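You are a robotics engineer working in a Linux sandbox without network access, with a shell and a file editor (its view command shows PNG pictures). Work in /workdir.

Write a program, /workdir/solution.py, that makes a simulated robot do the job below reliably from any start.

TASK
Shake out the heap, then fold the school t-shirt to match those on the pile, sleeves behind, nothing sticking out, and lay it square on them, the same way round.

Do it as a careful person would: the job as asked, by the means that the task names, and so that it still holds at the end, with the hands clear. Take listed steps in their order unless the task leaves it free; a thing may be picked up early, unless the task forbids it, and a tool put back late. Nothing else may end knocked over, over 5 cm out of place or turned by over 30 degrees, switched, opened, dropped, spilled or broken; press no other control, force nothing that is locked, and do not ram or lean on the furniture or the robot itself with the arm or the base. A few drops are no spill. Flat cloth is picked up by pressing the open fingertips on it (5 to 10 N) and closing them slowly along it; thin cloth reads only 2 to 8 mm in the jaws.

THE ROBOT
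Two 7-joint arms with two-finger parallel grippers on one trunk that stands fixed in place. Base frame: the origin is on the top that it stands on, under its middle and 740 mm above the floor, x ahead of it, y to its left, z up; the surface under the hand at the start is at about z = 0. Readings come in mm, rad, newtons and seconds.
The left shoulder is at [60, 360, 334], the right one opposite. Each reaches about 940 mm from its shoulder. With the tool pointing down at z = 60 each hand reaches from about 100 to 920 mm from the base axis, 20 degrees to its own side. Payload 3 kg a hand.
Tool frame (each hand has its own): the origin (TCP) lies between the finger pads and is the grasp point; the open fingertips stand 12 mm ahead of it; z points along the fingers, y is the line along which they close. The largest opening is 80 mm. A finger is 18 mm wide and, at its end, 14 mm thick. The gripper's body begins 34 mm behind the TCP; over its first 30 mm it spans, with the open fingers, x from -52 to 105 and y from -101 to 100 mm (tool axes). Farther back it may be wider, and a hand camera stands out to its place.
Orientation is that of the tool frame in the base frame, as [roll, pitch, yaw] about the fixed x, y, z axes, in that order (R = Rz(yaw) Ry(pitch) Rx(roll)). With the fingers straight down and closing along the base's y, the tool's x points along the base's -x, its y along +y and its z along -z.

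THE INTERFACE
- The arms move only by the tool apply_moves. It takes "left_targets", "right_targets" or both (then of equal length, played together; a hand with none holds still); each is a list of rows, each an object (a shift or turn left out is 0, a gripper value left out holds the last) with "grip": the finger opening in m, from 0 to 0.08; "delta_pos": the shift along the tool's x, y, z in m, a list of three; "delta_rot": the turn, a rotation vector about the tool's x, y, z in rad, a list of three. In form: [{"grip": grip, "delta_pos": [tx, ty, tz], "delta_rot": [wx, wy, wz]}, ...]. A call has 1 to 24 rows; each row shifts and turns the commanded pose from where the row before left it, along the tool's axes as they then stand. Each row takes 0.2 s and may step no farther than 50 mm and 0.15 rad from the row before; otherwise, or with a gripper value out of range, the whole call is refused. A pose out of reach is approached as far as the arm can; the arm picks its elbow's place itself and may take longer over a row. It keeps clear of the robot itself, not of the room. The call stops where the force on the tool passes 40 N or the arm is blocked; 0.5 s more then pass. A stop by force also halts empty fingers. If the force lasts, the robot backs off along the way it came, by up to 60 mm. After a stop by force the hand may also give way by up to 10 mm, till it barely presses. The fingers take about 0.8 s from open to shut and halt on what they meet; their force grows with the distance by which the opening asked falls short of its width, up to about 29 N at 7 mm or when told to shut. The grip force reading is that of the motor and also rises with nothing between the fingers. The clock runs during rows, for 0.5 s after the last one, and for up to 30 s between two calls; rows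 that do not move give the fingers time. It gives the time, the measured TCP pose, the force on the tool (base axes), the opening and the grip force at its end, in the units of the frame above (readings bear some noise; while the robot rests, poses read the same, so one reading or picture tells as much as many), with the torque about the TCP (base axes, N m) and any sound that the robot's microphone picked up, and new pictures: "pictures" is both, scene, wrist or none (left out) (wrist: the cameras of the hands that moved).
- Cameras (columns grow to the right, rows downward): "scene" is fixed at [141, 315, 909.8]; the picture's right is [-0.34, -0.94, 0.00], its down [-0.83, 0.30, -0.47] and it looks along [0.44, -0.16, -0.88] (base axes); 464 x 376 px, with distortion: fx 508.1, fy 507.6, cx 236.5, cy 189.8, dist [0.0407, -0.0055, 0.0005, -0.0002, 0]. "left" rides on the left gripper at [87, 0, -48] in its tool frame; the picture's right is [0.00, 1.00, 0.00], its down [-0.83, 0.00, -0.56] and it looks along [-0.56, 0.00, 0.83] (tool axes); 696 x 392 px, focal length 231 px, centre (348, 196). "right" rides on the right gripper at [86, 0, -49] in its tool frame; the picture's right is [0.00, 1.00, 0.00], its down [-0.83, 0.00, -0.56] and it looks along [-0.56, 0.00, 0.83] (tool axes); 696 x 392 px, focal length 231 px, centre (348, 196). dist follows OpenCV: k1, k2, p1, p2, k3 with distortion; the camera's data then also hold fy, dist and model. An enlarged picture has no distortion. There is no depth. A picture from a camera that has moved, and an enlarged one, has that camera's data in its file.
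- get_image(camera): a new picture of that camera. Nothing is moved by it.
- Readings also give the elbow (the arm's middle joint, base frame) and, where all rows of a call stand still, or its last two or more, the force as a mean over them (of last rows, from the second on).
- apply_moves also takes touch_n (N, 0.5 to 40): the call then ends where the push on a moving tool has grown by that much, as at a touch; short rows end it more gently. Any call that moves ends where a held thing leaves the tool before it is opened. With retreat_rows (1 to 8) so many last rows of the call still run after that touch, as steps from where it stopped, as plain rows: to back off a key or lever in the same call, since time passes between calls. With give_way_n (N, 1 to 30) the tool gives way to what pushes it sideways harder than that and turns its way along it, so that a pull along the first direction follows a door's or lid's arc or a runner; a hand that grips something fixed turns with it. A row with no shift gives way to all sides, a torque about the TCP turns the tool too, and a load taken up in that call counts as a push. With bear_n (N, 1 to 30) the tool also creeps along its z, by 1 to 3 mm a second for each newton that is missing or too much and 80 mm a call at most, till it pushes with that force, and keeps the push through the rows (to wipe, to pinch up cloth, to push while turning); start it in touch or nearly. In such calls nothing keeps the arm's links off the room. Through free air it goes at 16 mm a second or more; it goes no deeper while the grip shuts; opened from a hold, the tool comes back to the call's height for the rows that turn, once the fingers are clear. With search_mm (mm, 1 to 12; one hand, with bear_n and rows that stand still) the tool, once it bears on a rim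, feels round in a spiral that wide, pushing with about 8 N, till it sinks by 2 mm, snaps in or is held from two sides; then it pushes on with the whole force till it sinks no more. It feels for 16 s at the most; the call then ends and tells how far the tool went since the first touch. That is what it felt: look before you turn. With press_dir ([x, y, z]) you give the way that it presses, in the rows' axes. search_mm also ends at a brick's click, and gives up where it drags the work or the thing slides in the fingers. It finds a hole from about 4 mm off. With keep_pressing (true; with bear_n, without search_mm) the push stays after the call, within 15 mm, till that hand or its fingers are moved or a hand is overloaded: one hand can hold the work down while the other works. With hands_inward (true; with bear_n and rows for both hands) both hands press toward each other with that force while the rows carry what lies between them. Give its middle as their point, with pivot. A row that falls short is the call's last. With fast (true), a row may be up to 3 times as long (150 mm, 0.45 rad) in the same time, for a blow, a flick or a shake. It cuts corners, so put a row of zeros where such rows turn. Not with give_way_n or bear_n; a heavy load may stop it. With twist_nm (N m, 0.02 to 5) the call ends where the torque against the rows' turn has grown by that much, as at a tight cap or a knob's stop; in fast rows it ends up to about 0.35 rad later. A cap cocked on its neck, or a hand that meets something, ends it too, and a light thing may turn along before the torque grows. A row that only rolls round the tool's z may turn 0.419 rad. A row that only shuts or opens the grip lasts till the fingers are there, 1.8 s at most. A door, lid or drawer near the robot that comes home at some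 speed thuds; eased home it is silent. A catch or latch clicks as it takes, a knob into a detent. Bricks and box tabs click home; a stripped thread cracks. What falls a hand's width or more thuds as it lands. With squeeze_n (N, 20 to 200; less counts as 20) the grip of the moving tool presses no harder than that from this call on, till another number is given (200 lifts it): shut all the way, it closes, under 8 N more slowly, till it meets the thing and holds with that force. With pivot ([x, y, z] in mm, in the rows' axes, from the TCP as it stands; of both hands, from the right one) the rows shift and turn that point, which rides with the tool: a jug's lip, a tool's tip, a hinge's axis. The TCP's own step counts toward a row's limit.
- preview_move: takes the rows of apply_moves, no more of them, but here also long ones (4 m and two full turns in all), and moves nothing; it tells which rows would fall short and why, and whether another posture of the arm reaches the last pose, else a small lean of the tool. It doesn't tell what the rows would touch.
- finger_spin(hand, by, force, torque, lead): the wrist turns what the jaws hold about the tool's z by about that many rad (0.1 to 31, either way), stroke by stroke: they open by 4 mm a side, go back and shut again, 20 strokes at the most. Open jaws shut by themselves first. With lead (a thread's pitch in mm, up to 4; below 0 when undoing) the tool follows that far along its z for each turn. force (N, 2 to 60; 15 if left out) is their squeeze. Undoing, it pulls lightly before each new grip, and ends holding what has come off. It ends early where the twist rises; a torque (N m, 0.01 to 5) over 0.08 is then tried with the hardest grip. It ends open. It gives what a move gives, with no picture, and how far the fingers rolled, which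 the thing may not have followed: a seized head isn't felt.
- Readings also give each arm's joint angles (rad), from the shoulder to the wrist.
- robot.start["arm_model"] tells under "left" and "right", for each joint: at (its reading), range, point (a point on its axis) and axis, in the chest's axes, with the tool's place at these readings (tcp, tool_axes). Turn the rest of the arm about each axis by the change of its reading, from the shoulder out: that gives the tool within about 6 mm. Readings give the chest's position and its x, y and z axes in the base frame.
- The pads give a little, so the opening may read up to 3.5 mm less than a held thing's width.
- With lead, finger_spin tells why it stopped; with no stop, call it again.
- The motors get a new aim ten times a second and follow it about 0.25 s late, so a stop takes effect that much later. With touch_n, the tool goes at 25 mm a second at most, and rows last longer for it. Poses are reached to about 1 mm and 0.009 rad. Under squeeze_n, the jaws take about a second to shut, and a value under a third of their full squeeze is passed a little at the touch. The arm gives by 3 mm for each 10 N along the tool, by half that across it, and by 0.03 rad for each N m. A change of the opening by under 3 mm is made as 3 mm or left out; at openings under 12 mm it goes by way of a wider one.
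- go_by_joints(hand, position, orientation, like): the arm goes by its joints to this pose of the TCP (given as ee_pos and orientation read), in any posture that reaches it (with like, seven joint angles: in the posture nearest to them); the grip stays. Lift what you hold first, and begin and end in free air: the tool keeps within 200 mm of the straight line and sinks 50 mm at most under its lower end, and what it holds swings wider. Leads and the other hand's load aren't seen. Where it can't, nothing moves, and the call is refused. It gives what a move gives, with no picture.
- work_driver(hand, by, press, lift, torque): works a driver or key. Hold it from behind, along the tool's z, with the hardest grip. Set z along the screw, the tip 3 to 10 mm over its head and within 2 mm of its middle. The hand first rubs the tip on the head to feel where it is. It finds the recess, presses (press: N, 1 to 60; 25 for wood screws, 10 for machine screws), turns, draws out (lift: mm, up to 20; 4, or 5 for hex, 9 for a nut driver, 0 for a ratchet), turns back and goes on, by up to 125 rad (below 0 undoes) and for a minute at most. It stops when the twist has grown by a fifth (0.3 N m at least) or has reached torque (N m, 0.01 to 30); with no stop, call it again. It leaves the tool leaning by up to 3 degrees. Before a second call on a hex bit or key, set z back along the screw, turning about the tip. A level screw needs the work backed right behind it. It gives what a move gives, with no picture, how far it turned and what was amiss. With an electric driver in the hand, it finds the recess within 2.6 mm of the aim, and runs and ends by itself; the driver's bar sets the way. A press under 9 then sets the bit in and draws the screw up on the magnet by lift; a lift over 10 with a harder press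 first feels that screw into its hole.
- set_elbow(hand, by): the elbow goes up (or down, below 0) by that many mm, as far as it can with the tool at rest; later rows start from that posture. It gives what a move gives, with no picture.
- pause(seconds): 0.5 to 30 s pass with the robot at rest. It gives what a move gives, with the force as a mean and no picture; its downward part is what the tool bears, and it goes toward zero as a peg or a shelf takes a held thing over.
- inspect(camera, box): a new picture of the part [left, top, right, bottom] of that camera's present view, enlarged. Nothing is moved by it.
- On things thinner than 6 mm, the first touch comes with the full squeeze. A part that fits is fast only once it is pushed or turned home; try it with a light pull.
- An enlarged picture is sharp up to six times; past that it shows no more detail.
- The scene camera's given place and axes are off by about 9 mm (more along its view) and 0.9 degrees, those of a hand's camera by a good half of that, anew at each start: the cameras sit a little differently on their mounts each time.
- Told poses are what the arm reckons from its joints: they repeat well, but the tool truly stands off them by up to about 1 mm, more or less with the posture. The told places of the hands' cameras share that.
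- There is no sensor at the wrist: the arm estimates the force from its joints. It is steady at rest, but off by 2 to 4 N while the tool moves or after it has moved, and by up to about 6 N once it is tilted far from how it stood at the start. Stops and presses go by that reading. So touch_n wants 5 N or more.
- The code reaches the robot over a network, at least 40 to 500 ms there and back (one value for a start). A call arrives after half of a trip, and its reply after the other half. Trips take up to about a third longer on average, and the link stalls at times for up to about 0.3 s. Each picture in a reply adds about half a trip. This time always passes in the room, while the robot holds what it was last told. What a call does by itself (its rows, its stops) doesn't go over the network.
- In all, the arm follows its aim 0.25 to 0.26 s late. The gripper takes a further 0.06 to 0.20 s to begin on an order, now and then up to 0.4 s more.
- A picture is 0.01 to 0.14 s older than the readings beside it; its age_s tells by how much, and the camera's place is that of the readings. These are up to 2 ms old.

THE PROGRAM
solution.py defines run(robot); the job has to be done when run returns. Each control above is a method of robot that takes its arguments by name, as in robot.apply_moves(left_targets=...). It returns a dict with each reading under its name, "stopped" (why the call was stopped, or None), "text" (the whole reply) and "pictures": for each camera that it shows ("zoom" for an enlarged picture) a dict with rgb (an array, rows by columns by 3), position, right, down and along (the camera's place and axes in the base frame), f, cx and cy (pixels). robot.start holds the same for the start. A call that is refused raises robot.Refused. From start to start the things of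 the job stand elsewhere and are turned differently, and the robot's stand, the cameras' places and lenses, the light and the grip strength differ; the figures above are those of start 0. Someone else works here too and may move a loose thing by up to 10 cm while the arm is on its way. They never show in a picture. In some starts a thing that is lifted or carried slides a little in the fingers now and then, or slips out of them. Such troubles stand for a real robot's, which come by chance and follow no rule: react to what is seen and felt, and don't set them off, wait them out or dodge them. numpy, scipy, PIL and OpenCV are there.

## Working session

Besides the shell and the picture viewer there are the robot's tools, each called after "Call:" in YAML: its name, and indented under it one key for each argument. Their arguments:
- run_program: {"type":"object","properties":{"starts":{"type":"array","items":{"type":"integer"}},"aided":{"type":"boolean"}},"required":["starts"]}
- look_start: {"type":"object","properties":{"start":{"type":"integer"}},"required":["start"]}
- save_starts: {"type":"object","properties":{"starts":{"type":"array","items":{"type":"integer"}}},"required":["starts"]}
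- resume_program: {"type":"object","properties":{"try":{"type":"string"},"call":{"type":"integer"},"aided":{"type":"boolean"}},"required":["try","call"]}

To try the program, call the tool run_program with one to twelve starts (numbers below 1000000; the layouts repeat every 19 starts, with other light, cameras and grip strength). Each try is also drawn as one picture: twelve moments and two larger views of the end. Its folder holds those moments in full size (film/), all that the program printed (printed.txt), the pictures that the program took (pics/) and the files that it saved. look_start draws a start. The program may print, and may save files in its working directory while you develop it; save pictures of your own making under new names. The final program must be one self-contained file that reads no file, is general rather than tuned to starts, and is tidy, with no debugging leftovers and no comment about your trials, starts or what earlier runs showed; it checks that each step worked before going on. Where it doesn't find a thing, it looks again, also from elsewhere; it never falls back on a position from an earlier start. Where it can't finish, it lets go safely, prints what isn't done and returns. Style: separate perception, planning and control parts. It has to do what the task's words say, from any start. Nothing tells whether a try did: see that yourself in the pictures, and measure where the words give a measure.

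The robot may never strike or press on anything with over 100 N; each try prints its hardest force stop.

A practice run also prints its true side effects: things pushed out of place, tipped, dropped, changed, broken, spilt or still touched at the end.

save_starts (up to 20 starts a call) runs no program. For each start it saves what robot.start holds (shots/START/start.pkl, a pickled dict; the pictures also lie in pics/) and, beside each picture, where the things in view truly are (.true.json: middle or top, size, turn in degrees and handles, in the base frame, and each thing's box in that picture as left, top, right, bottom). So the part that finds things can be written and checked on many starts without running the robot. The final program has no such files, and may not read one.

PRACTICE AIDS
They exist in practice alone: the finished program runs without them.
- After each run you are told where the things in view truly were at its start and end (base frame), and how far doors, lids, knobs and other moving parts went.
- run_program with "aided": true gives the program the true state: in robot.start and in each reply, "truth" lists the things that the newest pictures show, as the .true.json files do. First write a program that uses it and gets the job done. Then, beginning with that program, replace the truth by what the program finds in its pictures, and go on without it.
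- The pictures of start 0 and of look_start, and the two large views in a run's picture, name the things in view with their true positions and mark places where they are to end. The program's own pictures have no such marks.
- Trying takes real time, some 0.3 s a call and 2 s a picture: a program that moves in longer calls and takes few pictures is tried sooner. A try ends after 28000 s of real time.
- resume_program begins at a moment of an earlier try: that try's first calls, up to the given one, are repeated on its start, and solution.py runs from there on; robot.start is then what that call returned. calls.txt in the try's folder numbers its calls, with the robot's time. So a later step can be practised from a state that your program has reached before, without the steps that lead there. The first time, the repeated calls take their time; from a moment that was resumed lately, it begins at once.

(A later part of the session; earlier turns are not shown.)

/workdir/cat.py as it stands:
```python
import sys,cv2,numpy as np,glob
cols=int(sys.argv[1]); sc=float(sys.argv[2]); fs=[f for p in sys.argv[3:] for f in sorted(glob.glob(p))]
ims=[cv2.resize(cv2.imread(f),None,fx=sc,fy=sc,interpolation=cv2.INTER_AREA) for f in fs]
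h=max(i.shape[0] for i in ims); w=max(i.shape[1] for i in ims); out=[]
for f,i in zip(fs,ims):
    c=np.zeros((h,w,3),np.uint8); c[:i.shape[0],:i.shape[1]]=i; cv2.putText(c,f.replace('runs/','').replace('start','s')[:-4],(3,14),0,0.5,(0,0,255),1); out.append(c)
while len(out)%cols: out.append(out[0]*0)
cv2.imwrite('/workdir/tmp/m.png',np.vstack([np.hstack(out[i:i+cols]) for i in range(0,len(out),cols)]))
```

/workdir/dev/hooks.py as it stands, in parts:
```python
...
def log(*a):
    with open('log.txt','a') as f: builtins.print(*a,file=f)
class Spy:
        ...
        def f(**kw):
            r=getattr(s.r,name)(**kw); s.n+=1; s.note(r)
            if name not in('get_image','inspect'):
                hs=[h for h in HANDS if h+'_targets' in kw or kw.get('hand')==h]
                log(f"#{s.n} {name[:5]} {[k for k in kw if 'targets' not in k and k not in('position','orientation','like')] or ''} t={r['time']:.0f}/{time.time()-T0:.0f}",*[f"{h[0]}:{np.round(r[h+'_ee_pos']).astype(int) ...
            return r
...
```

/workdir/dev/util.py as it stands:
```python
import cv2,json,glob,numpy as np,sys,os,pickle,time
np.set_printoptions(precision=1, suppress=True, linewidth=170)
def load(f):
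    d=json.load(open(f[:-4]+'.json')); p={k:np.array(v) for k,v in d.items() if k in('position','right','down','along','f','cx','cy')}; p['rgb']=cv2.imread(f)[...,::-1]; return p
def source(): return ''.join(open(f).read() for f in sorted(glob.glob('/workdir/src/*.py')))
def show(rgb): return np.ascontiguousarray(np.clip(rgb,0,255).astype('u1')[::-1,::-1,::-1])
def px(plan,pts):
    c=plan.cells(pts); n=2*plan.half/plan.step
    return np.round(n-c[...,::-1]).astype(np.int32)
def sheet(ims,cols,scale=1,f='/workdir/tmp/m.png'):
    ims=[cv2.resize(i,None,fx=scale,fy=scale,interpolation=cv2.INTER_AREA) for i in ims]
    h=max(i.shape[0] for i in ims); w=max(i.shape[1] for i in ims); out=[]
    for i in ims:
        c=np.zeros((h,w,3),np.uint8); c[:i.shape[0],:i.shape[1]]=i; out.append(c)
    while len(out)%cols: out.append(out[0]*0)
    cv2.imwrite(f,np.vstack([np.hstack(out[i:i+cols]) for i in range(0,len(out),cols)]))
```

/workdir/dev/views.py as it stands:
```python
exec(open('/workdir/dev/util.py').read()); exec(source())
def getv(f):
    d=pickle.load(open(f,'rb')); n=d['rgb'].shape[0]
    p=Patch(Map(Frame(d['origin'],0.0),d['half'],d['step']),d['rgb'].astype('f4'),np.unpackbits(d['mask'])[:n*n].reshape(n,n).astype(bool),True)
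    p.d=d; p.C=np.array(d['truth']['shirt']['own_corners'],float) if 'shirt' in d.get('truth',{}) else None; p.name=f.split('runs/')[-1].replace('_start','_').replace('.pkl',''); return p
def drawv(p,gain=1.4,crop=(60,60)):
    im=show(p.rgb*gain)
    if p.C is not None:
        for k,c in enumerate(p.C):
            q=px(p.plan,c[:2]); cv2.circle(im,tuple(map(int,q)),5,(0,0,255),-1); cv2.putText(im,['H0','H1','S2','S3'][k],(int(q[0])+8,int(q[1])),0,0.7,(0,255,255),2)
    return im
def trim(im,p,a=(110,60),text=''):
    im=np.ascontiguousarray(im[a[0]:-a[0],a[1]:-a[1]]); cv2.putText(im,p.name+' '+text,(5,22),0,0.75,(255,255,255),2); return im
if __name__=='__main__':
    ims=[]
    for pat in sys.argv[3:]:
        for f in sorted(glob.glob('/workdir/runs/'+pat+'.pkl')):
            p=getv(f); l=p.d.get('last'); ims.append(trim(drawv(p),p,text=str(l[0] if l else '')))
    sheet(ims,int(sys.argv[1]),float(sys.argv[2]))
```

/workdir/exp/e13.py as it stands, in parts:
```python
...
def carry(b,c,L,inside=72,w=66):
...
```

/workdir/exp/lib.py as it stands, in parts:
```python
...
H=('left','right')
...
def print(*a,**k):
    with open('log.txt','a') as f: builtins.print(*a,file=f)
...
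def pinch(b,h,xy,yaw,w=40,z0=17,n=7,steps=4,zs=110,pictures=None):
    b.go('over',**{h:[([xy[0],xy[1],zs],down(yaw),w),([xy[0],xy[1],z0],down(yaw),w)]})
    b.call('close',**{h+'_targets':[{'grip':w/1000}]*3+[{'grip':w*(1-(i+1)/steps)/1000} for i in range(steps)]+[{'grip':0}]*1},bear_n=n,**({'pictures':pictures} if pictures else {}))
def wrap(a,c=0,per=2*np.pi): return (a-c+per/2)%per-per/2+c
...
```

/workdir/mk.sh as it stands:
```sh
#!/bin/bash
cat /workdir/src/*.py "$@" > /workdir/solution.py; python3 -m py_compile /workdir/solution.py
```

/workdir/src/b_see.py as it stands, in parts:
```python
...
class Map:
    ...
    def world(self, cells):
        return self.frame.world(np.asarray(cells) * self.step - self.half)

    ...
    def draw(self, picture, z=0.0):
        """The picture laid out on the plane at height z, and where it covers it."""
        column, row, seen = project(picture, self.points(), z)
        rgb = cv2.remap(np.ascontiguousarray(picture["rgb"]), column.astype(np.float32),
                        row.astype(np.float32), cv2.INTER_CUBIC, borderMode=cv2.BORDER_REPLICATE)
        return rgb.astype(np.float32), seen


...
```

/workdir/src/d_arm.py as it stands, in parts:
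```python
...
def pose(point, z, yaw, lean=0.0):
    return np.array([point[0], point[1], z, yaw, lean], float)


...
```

View /workdir/tmp/m.png

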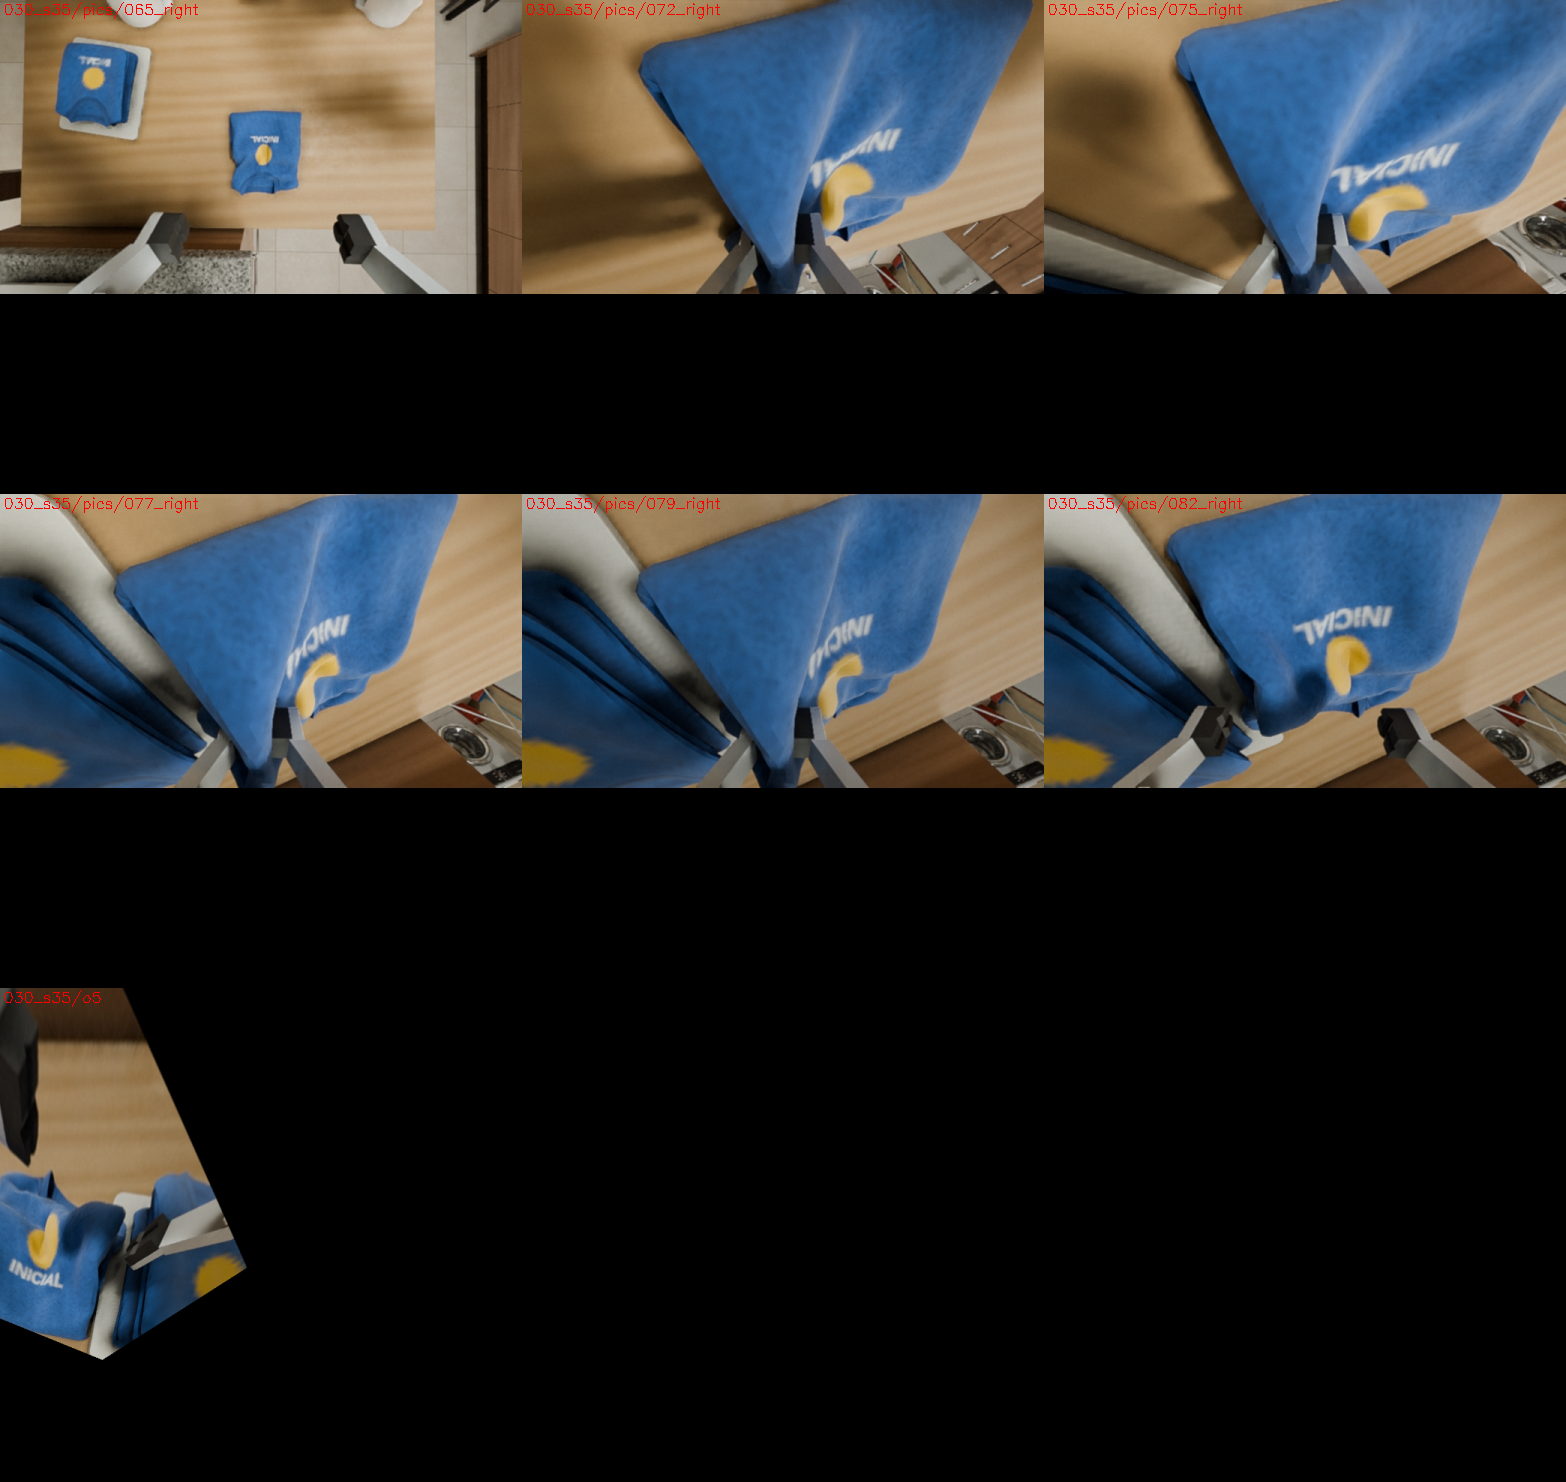

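```bash
cd /workdir; cat >> dev/hooks.py <<'E'
def resumed(robot,k=16):
    if 'arm_model' not in robot.start:
        st=pickle.load(open(f'/workdir/shots/{k}/start.pkl','rb'))
        for key in ('arm_model','chest axes','chest position'): robot.start[key]=st[key]
    return Spy(robot)
def shirt(spy):
    t=spy.truth.get('shirt')
    if t: log('   shirt',t['own_corners'],'neck',t['neck'],'open',t['lies_open'],'top',t['top_z'],'c',t['centre'],[(k[-3:],v['centre'][:2],v.get('turn')) for k,v in spy.truth.items() if k.startswith('folded')])
def snap(name,picture,centre,half,z,step=1.0):
    rgb,_=Map(Frame(np.array(centre,float),0.0),half,step).draw(picture,z); cv2.imwrite(name+'.png',np.clip(rgb,0,255).astype('u1')[::-1,::-1,::-1])
E
cat > exp/e17.py <<'E'
def run(robot):
    spy=resumed(robot); job=Job(spy); room=job.room; H=job.hands
    room.table=Box.between(Frame(np.zeros(2),0.),[-90,-690],[700,510]); room.pile=Box(Frame(np.array([315,-460.]),np.radians(-7)),np.array([215,180.]))
    e=np.array([490.,-88.]); keys=np.array([pose(e+[0,12],HOVER,0),pose(e+[0,12],TOUCH+10,0),pose(e+[0,38],TOUCH,0)]); keys[1,:2]=keys[0,:2]=e+[0,6]
    H.pinch({'right':keys},8); shirt(spy)
    p=H.pose('right')[:2]; a0=a=np.pi/2
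    pts=[((480,-75),35),((430,-120),35),((375,-175),35),((342,-230),40),((330,-280),90),((322,-330),125),((314,-400),130),((306,-470),115),((299,-528),85)]
    path=[]
    for q,z in pts:
        q=np.array(q,float); dl=np.linalg.norm(q-p); t=np.arctan2(*(p-q)[::-1]); a=t+2*np.arctan(np.tan((a-t)/2)*np.exp(-dl/130)); p=q
        path.append(pose(q,z,a-a0))
    for part in (path[:4],path[4:6],path[6:7],path[7:]):
        H.carry({'right':part},25); H.picture('right'); shirt(spy)
    H.let_go(['right'],50)
    H.follow({'right':[pose((430,-480),400,-0.2,0.5)]},opening={'right':80})
    snap('o5',H.picture('right'),(315,-460),200,62,0.7); shirt(spy)
E
./mk.sh dev/hooks.py exp/e17.py
```

```text
(no output)
```

Call:
resume_program:
  try: "018_start35"
  call: 44
  aided: true

```text
start 35: the program ran to its end; ended at 147 s after 15 calls; force stops 0; side effects: none; picture: runs/031_start35/film.png
truly, at the start (base frame, mm): blue school t-shirt middle [557.0, 304.0, 32.0], its own corners (two of the hem, then the upper outer ends) [[478.0, 316.0, 1.0], [551.0, 309.0, 1.0], [585.0, 198.0, 1.0], [519.0, 391.0, 1.0]], the middle of its top edge [634.0, 265.0, 5.0], 21% lying open; dial middle [800.0, -140.0, 208.0], turned to 0.0 degrees (shut 0.0, open 355.0); kitchen timer middle [800.0, -140.0, 177.0], turned 0.0 degrees
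truly, at the end (base frame, mm): blue school t-shirt middle [297.0, -433.0, 57.0], its own corners (two of the hem, then the upper outer ends) [[331.0, -378.0, 28.0], [294.0, -488.0, 64.0], [334.0, -419.0, 63.0], [342.0, -380.0, 17.0]], the middle of its top edge [376.0, -407.0, 53.0], 26% lying open; folded school t-shirt middle [315.0, -489.0, 39.0], turned -95.0 degrees; folded school t-shirt middle [313.0, -479.0, 18.0], turned -98.0 degrees; laundry board middle [313.0, -457.0, 4.0], turned -99.0 degrees
truly, parts that move: dial turns from 0 (shut) to 355 (open) degrees: 0 at the start, 0 to 0 on the way, 0 at the end
```

```bash
cd /workdir; cat runs/031_start35/log.txt; cat runs/031_start35/printed.txt | tail; python3 cat.py 3 0.6 $(ls runs/031_start35/pics/*right.png | tail -5) runs/031_start35/o5.png
```

```text
#1 apply  t=130/7 l:[376 512 400] F[ 0 -1  0] w79.8 q3,5=0.3,0.2 r:[491 -81 130] F[2 0 1] w63.7 q3,5=-0.2,0.1 
#2 apply  t=131/12 r:[489 -82  31] F[ 1 -1  2] w63.7 q3,5=-0.2,0.3 
#3 apply ['bear_n'] t=133/30 r:[491 -51  25] F[ 2 -2  8] w4.9 q3,5=-0.2,0.3 
   shirt [[518.0, 59.0, 2.0], [480.0, -33.0, 7.0], [552.0, -24.0, 3.0], [541.0, 57.0, 1.0]] neck [613.0, -6.0, 2.0] open 0.29 top 41.0 c [485.0, 12.0, 13.0] [('top', [315.0, -460.0], None), ('low', [313.0, -463.0], None)]
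#4 apply  t=136/50 r:[ 341 -230   37] F[2 0 0] w4.8 q3,5=-0.0,0.6 
   shirt [[428.0, -132.0, 2.0], [346.0, -204.0, 14.0], [414.0, -226.0, 4.0], [449.0, -144.0, 1.0]] neck [477.0, -235.0, 2.0] open 0.31 top 45.0 c [373.0, -163.0, 14.0] [('top', [315.0, -460.0], None), ('low', [313.0, -463.0], None)]
#6 apply  t=138/66 r:[ 322 -329  124] F[ 1  0 -1] w4.8 q3,5=-0.7,-0.3 
   shirt [[354.0, -259.0, 2.0], [308.0, -319.0, 74.0], [341.0, -338.0, 19.0], [376.0, -264.0, 1.0]] neck [407.0, -339.0, 8.0] open 0.22 top 139.0 c [316.0, -289.0, 46.0] [('top', [315.0, -460.0], None), ('low', [313.0, -463.0], None)]
#8 apply  t=140/78 r:[ 314 -401  130] F[2 0 0] w4.8 q3,5=-0.9,-0.4 
   shirt [[337.0, -309.0, 5.0], [301.0, -380.0, 83.0], [338.0, -355.0, 26.0], [358.0, -312.0, 1.0]] neck [399.0, -357.0, 26.0] open 0.21 top 145.0 c [304.0, -344.0, 54.0] [('top', [315.0, -460.0], None), ('low', [313.0, -463.0], None)]
#10 apply  t=142/101 r:[ 300 -527   85] F[1 1 1] w4.8 q3,5=-1.3,-0.5 
   shirt [[331.0, -379.0, 31.0], [293.0, -493.0, 64.0], [334.0, -423.0, 62.0], [342.0, -379.0, 18.0]] neck [375.0, -409.0, 52.0] open 0.25 top 96.0 c [297.0, -438.0, 58.0] [('top', [315.0, -489.0], None), ('low', [313.0, -479.0], None)]
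#12 apply  t=143/114 r:[ 300 -528   85] F[1 1 1] w50.0 q3,5=-1.3,-0.5 
#13 apply  t=144/123 r:[ 299 -528  135] F[1 0 0] w50.0 q3,5=-1.1,-0.6 
#14 apply  t=147/126 r:[ 432 -480  401] F[1 0 0] w79.9 q3,5=-0.9,-0.1 
   shirt [[331.0, -378.0, 28.0], [294.0, -488.0, 64.0], [334.0, -419.0, 63.0], [342.0, -380.0, 17.0]] neck [376.0, -407.0, 53.0] open 0.26 top 98.0 c [297.0, -433.0, 57.0] [('top', [315.0, -489.0], None), ('low', [313.0, -479.0], None)]
```

View /workdir/tmp/m.png

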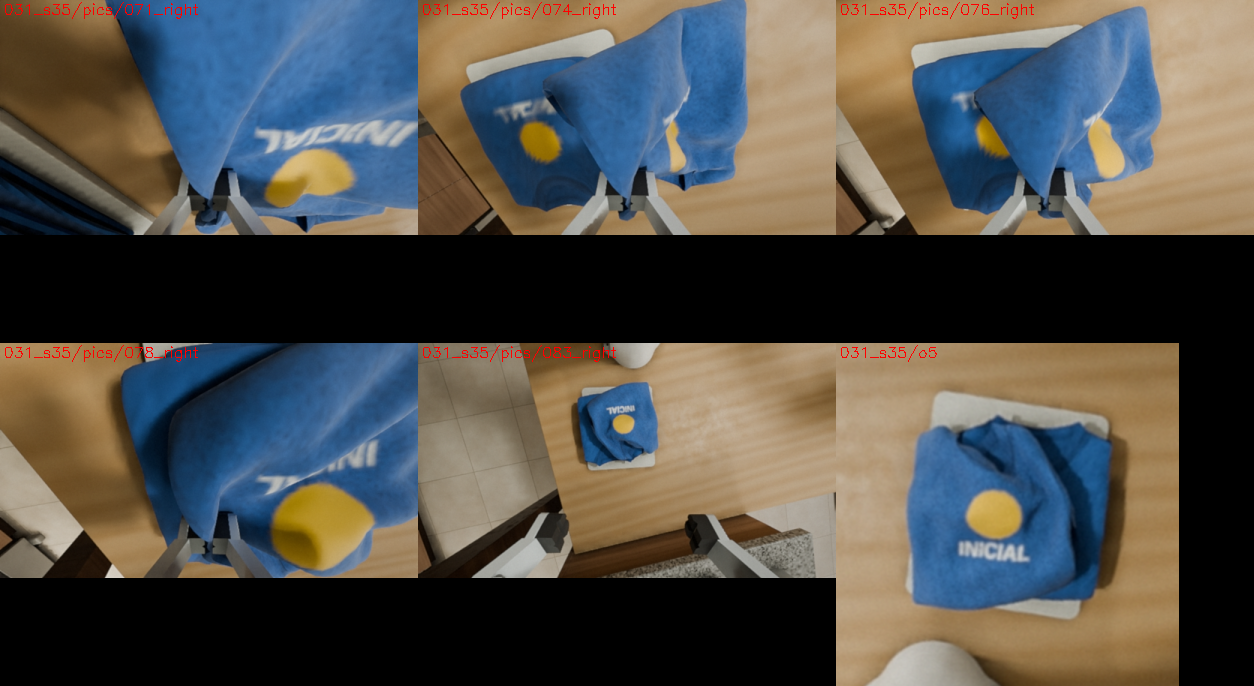

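```bash
cd /workdir; cat > exp/e18.py <<'E'
def tow(start,goal,g,trail,L=170,n=24):
    # start, goal: frames of the packet; g: grip in packet frame; trail: heading from the grip to the friction centre
    rear=[f.world(g+L*unit(trail)) for f in (start,goal)]; d=norm(rear[1]-rear[0]); v=[-d*unit(f.angle+trail) for f in (start,goal)]
    t=np.linspace(0,1,n)[:,None]; c=[rear[0],rear[0]+v[0]/3,rear[1]-v[1]/3,rear[1]]
    p=(1-t)**3*c[0]+3*(1-t)**2*t*c[1]+3*(1-t)*t*t*c[2]+t**3*c[3]; dp=(1-t)**2*(c[1]-c[0])+2*t*(1-t)*(c[2]-c[1])+t*t*(c[3]-c[2])
    a=heading(-dp); return p-L*unit(a),wrap(a-trail)
def run(robot):
    spy=resumed(robot); job=Job(spy); room=job.room; H=job.hands
    room.table=Box.between(Frame(np.zeros(2),0.),[-90,-690],[700,510]); room.pile=pile=Box(Frame(np.array([315,-460.]),np.radians(-7)),np.array([215,180.]))
    F=Frame(np.array([383+110,13.]),0.02); g=np.array([-110+50,-100+25.])
    keys=np.array([pose(F.world([g[0],-100+2]),HOVER,0),pose(F.world([g[0],-100+2]),TOUCH+10,0),pose(F.world([g[0],-100+30]),TOUCH,0)])
    H.pinch({'right':keys},8); shirt(spy)
    p,a=tow(F,pile.frame,g,heading(np.array([-8,0])-g))
    left=np.r_[np.cumsum(norm(np.diff(p,axis=0))[::-1])[::-1],0]; away=pile.distance(p)
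    z=np.minimum(np.interp(away,[20,110],[125,34]),np.interp(left,[0,70],[78,125]))
    path=[pose(*k) for k in zip(p,z,a)]; log(np.array(path)*[1,1,1,57.3,1])
    for part in (path[:12],path[12:17],path[17:20],path[20:]):
        H.carry({'right':part},25); H.picture('right'); shirt(spy)
    H.let_go(['right'],50)
    H.follow({'right':[pose((430,-480),400,-0.2,0.5)]},opening={'right':80})
    snap('o5',H.picture('right'),(315,-460),200,62,0.7); shirt(spy)
E
./mk.sh dev/hooks.py exp/e18.py
```

```text
(no output)
```

Call:
resume_program:
  try: "018_start35"
  call: 44
  aided: true

```text
start 35: the program ran to its end; ended at 150 s after 15 calls; force stops 0; side effects: none; picture: runs/032_start35/film.png
truly, at the start (base frame, mm): blue school t-shirt middle [557.0, 304.0, 32.0], its own corners (two of the hem, then the upper outer ends) [[478.0, 316.0, 1.0], [551.0, 309.0, 1.0], [585.0, 198.0, 1.0], [519.0, 391.0, 1.0]], the middle of its top edge [634.0, 265.0, 5.0], 21% lying open; dial middle [800.0, -140.0, 208.0], turned to 0.0 degrees (shut 0.0, open 355.0); kitchen timer middle [800.0, -140.0, 177.0], turned 0.0 degrees
truly, at the end (base frame, mm): blue school t-shirt middle [316.0, -443.0, 63.0], its own corners (two of the hem, then the upper outer ends) [[363.0, -376.0, 49.0], [323.0, -494.0, 70.0], [375.0, -454.0, 54.0], [387.0, -373.0, 47.0]], the middle of its top edge [432.0, -474.0, 47.0], 31% lying open; folded school t-shirt middle [315.0, -460.0, 39.0], turned -97.0 degrees; folded school t-shirt middle [313.0, -463.0, 18.0], turned -100.0 degrees; laundry board middle [313.0, -457.0, 4.0], turned -99.0 degrees
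truly, parts that move: dial turns from 0 (shut) to 355 (open) degrees: 0 at the start, 0 to 0 on the way, 0 at the end
```

```bash
cd /workdir; cat runs/032_start35/log.txt; cat runs/032_start35/printed.txt | tail; python3 cat.py 3 0.6 $(ls runs/032_start35/pics/*right.png | tail -5) runs/032_start35/o5.png
```

```text
#1 apply  t=130/5 l:[376 513 399] F[0 0 0] w79.8 q3,5=0.3,0.2 r:[436 -85 131] F[2 0 1] w55.7 q3,5=-0.2,0.1 
#2 apply  t=131/8 r:[434 -87  31] F[1 0 0] w55.7 q3,5=-0.2,0.2 
#3 apply ['bear_n'] t=134/23 r:[435 -58  20] F[ 3 -3 10] w3.6 q3,5=-0.2,0.2 
   shirt [[518.0, 58.0, 2.0], [481.0, -35.0, 15.0], [548.0, -32.0, 3.0], [541.0, 56.0, 1.0]] neck [608.0, -12.0, 2.0] open 0.29 top 41.0 c [483.0, 8.0, 13.0] [('top', [315.0, -460.0], None), ('low', [313.0, -463.0], None)]
[[ 434.5  -63.2   34.     1.1    0. ]
 [ 433.6  -88.4   34.     5.3    0. ]
 [ 433.3 -113.1   34.     9.1    0. ]
 [ 433.5 -137.3   34.    12.4    0. ]
 [ 433.6 -161.    34.    15.3    0. ]
 [ 433.6 -184.5   34.    17.8    0. ]
 [ 433.3 -207.8   34.    19.8    0. ]
 [ 432.5 -230.9   34.    21.5    0. ]
 [ 431.  -253.9   34.    22.7    0. ]
 [ 428.8 -276.8   38.4   23.5    0. ]
 [ 425.7 -299.6   61.6   23.9    0. ]
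 [ 421.7 -322.2   84.8   24.     0. ]
 [ 416.5 -344.5  107.8   23.7    0. ]
 [ 410.  -366.5  125.    23.     0. ]
 [ 402.1 -388.   125.    22.     0. ]
 [ 392.6 -408.9  125.    20.5    0. ]
 [ 381.3 -429.   125.    18.6    0. ]
 [ 368.1 -448.   125.    16.2    0. ]
 [ 352.9 -465.8  125.    13.4    0. ]
 [ 335.5 -482.1  125.    10.2    0. ]
 [ 316.1 -496.6  125.     6.5    0. ]
 [ 294.6 -509.1  112.7    2.4    0. ]
 [ 271.3 -519.3   95.6   -2.2    0. ]
 [ 246.3 -527.1   78.    -7.     0. ]]
#4 apply  t=137/42 r:[ 421 -322   82] F[2 0 0] w3.6 q3,5=-0.2,0.0 
   shirt [[439.0, -177.0, 2.0], [457.0, -287.0, 17.0], [509.0, -240.0, 3.0], [460.0, -168.0, 1.0]] neck [550.0, -201.0, 2.0] open 0.3 top 86.0 c [434.0, -241.0, 21.0] [('top', [315.0, -460.0], None), ('low', [313.0, -463.0], None)]
#6 apply  t=139/59 r:[ 382 -429  125] F[1 1 0] w3.6 q3,5=-0.3,-0.1 
   shirt [[416.0, -296.0, 2.0], [435.0, -393.0, 54.0], [457.0, -351.0, 5.0], [437.0, -288.0, 1.0]] neck [511.0, -341.0, 2.0] open 0.26 top 129.0 c [404.0, -356.0, 40.0] [('top', [315.0, -460.0], None), ('low', [313.0, -463.0], None)]
#8 apply  t=140/73 r:[ 335 -482  125] F[2 0 0] w3.6 q3,5=-0.4,-0.2 
   shirt [[403.0, -346.0, 14.0], [402.0, -440.0, 76.0], [431.0, -395.0, 38.0], [421.0, -352.0, 3.0]] neck [461.0, -412.0, 2.0] open 0.25 top 130.0 c [377.0, -399.0, 58.0] [('top', [315.0, -460.0], None), ('low', [313.0, -463.0], None)]
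#10 apply  t=142/91 r:[ 245 -527   79] F[1 1 1] w3.6 q3,5=-0.6,-0.1 
   shirt [[363.0, -376.0, 50.0], [322.0, -496.0, 69.0], [375.0, -454.0, 54.0], [387.0, -373.0, 47.0]] neck [432.0, -475.0, 48.0] open 0.31 top 89.0 c [316.0, -445.0, 63.0] [('top', [315.0, -460.0], None), ('low', [313.0, -463.0], None)]
#12 apply  t=144/104 r:[ 246 -527   79] F[1 0 0] w49.6 q3,5=-0.6,-0.1 
#13 apply  t=146/112 r:[ 247 -527  130] F[1 0 1] w49.6 q3,5=-0.5,-0.2 
#14 apply  t=149/115 r:[ 430 -482  400] F[0 0 1] w79.7 q3,5=-0.3,-0.0 
   shirt [[363.0, -376.0, 49.0], [323.0, -494.0, 70.0], [375.0, -454.0, 54.0], [387.0, -373.0, 47.0]] neck [432.0, -474.0, 47.0] open 0.31 top 89.0 c [316.0, -443.0, 63.0] [('top', [315.0, -460.0], None), ('low', [313.0, -463.0], None)]
```

View /workdir/tmp/m.png

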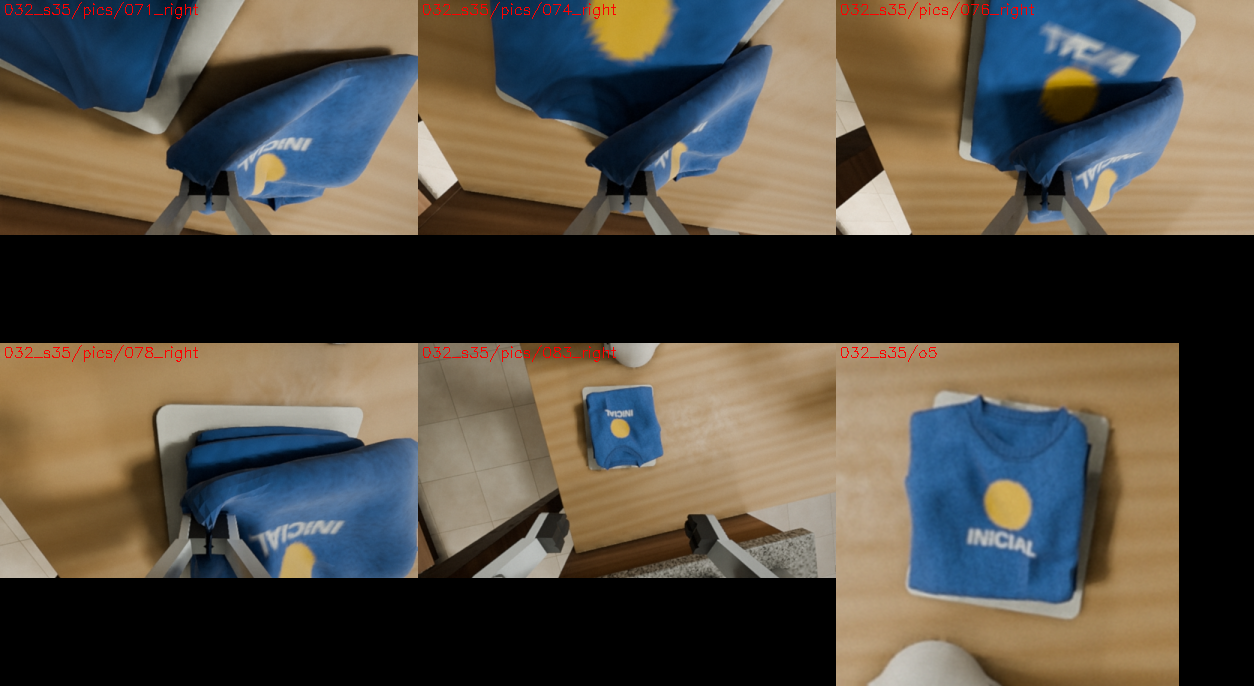

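```bash
cd /workdir; ls runs/025_start*/v*.pkl | wc -l; python3 dev/views.py 8 0.37 '025_start0/v0[1-8]' '025_start10/v0[1-8]' '025_start12/v0[1-8]' '025_start13/v0[1-8]' '025_start2/v0[1-8]' '025_start3/v0[1-8]' '025_start4/v0[1-8]' '025_start5/v0[1-8]' '025_start6/v0[1-8]' '025_start7/v0[1-8]' '025_start8/v0[1-8]' '025_start9/v0[1-8]'
```

```text
77
```

View /workdir/tmp/m.png

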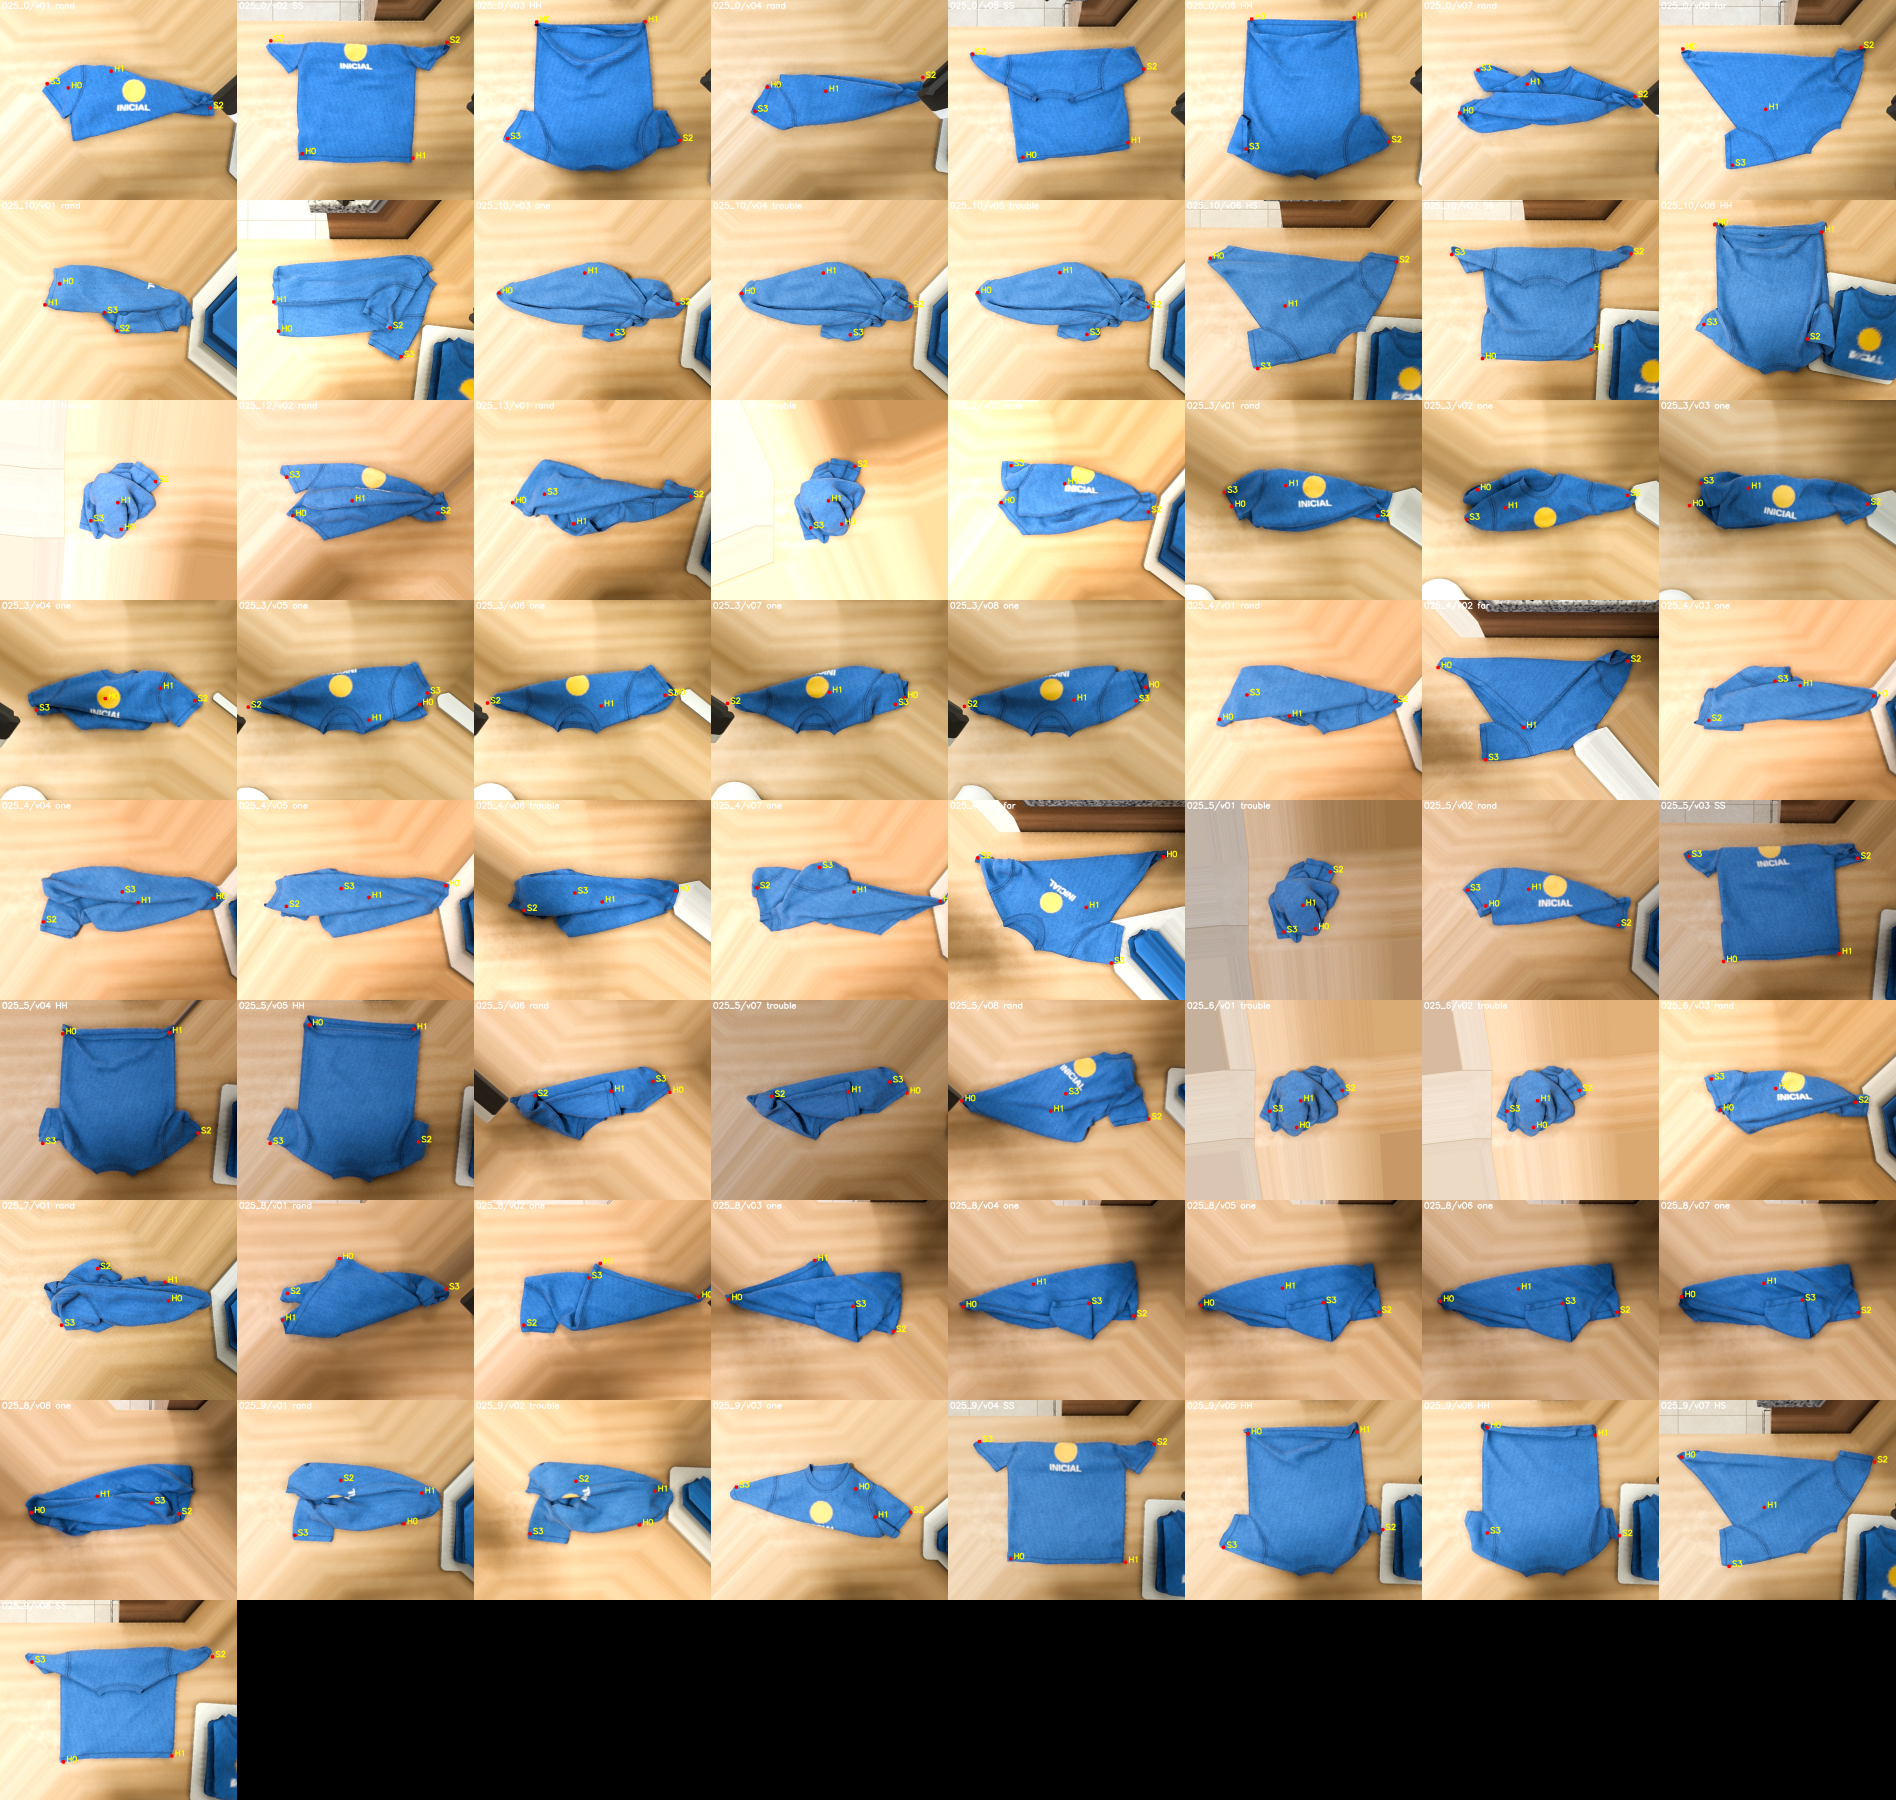

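Call:
look_start:
  start: 1

```text
time: 0.0
left_ee_pos: [616.5, 124.4, 346.2]
left_orientation: [3.141, 0.0, -3.142]
left_wrist_force: [0.0, 0.0, 0.0]
left_wrist_torque: [0.0, 0.0, 0.0]
left_grip_width: 79.9
left_gripper_force: 0.1
left_joint angles: [0.316, 0.161, 0.091, 1.827, -0.016, 1.154, 0.41]
left_elbow: [182.9, 311.9, 633.3]
right_ee_pos: [490.7, -362.3, 351.4]
right_orientation: [3.142, 0.0, -3.142]
right_wrist_force: [0.0, 0.0, 0.0]
right_wrist_torque: [0.0, 0.0, 0.0]
right_grip_width: 79.9
right_gripper_force: 0.1
right_joint angles: [0.014, -0.368, -0.017, 2.409, -0.007, 1.101, 0.0]
right_elbow: [23.1, -362.1, 658.8]
chest position: [-0.2, 0.1, 334.1]
chest axes: [[1.0, 0.0, 0.0], [0.0, 1.0, 0.0], [0.0, 0.0, 1.0]]
pictures: runs/033_start1/pics/000_scene.png, runs/033_start1/pics/000_right.png, runs/033_start1/pics/000_left.png
```

Call:
look_start:
  start: 11

```text
time: 0.0
left_ee_pos: [605.4, 235.7, 303.1]
left_orientation: [3.141, 0.0, -3.141]
left_wrist_force: [0.0, 0.0, 0.0]
left_wrist_torque: [0.0, 0.0, 0.0]
left_grip_width: 80.0
left_gripper_force: 0.1
left_joint angles: [0.138, 0.063, 0.089, 2.068, -0.007, 1.011, 0.229]
left_elbow: [159.9, 339.0, 644.3]
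right_ee_pos: [537.7, -148.3, 358.8]
right_orientation: [3.141, 0.0, -3.14]
right_wrist_force: [0.0, 0.0, 0.0]
right_wrist_torque: [0.0, 0.0, 0.0]
right_grip_width: 80.0
right_gripper_force: 0.1
right_joint angles: [0.319, -0.094, 0.096, 2.11, 0.01, 1.126, 0.408]
right_elbow: [106.9, -336.1, 656.0]
chest position: [0.1, -0.2, 333.9]
chest axes: [[1.0, 0.0, 0.0], [0.0, 1.0, 0.0], [0.0, 0.0, 1.0]]
pictures: runs/034_start11/pics/000_scene.png, runs/034_start11/pics/000_right.png, runs/034_start11/pics/000_left.png
```

```bash
cd /workdir; ls runs | head -40 | tr '\n' ' '; ls shots; python3 - <<'E'
import pickle,numpy as np
for k in (1,11,15,16):
    s=pickle.load(open(f'shots/{k}/start.pkl','rb'))
    print(k,s['left_ee_pos'],s['right_ee_pos'],s['chest position'],s['chest axes'],s['arm_model']['right']['range'], s['pictures']['scene']['position'],s['pictures']['scene']['along'])
E
```

```text
002_start1 003_start0 004_start1 004_start10 004_start11 004_start13 004_start17 004_start2 004_start3 004_start5 004_start8 005_start0 006_start0 006_start13 006_start5 006_start8 007_start0 007_start1 007_start11 007_start12 007_start14 007_start16 007_start5 007_start9 008_start0 008_start14 008_start5 008_start9 009_start0 010_start2 011_start0 012_start0 013_start0 014_start0 014_start14 014_start16 014_start18 014_start19 014_start33 014_start35 0
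1
10
11
12
13
14
15
16
17
18
2
3
4
5
6
7
8
9
1 [616.5, 124.4, 346.2] [490.7, -362.3, 351.4] [-0.2, 0.1, 334.1] [[1.0, 0.0, 0.0], [0.0, 1.0, 0.0], [0.0, 0.0, 1.0]] [[-2.86234, 2.86234], [-1.72788, 1.72788], [-2.86234, 2.86234], [0.10472, 3.03687], [-2.86234, 2.86234], [-0.57596, 3.12414], [-3.64774, 2.07694]] [ 289.  -279.3  985.5] [ 0.0393  0.3856 -0.9218]
11 [605.4, 235.7, 303.1] [537.7, -148.3, 358.8] [0.1, -0.2, 333.9] [[1.0, 0.0, 0.0], [0.0, 1.0, 0.0], [0.0, 0.0, 1.0]] [[-2.86234, 2.86234], [-1.72788, 1.72788], [-2.86234, 2.86234], [0.10472, 3.03687], [-2.86234, 2.86234], [-0.57596, 3.12414], [-3.64774, 2.07694]] [405.8  17.1 955.7] [-1.091e-01  4.000e-04 -9.940e-01]
15 [435.3, 494.1, 297.8] [557.9, 38.9, 369.4] [0.0, 0.2, 334.1] [[1.0, -0.0004, 0.0], [0.0004, 1.0, 0.0], [0.0, 0.0, 1.0]] [[-2.86234, 2.86234], [-1.72788, 1.72788], [-2.86234, 2.86234], [0.10472, 3.03687], [-2.86234, 2.86234], [-0.57596, 3.12414], [-3.64774, 2.07694]] [479.4 509.1 922.4] [-0.1623 -0.3834 -0.9092]
16 [304.5, 470.9, 312.7] [510.1, 91.1, 311.4] [0.2, -0.0, 334.1] [[1.0, -0.0004, 0.0], [0.0004, 1.0, 0.0], [0.0, 0.0, 1.0]] [[-2.86234, 2.86234], [-1.72788, 1.72788], [-2.86234, 2.86234], [0.10472, 3.03687], [-2.86234, 2.86234], [-0.57596, 3.12414], [-3.64774, 2.07694]] [616.  209.9 859.2] [-0.3285  0.1197 -0.9369]
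```

```bash
cd /workdir; ls runs/002_start1 runs/004_start1 runs/004_start11 runs/007_start11; python3 - <<'E'
import cv2,numpy as np
ims=[cv2.imread(f'runs/{r}/film.png')[600:] for r in ('004_start1','004_start11')]
cv2.imwrite('tmp/m.png',np.vstack(ims))
E
```

```text
runs/002_start1:
pics

runs/004_start1:
calls.txt
film
film.png
pics
printed.txt
solution.py

runs/004_start11:
calls.txt
film
film.png
pics
printed.txt
solution.py

runs/007_start11:
calls.txt
film
film.png
pics
printed.txt
r.pkl
solution.py
```

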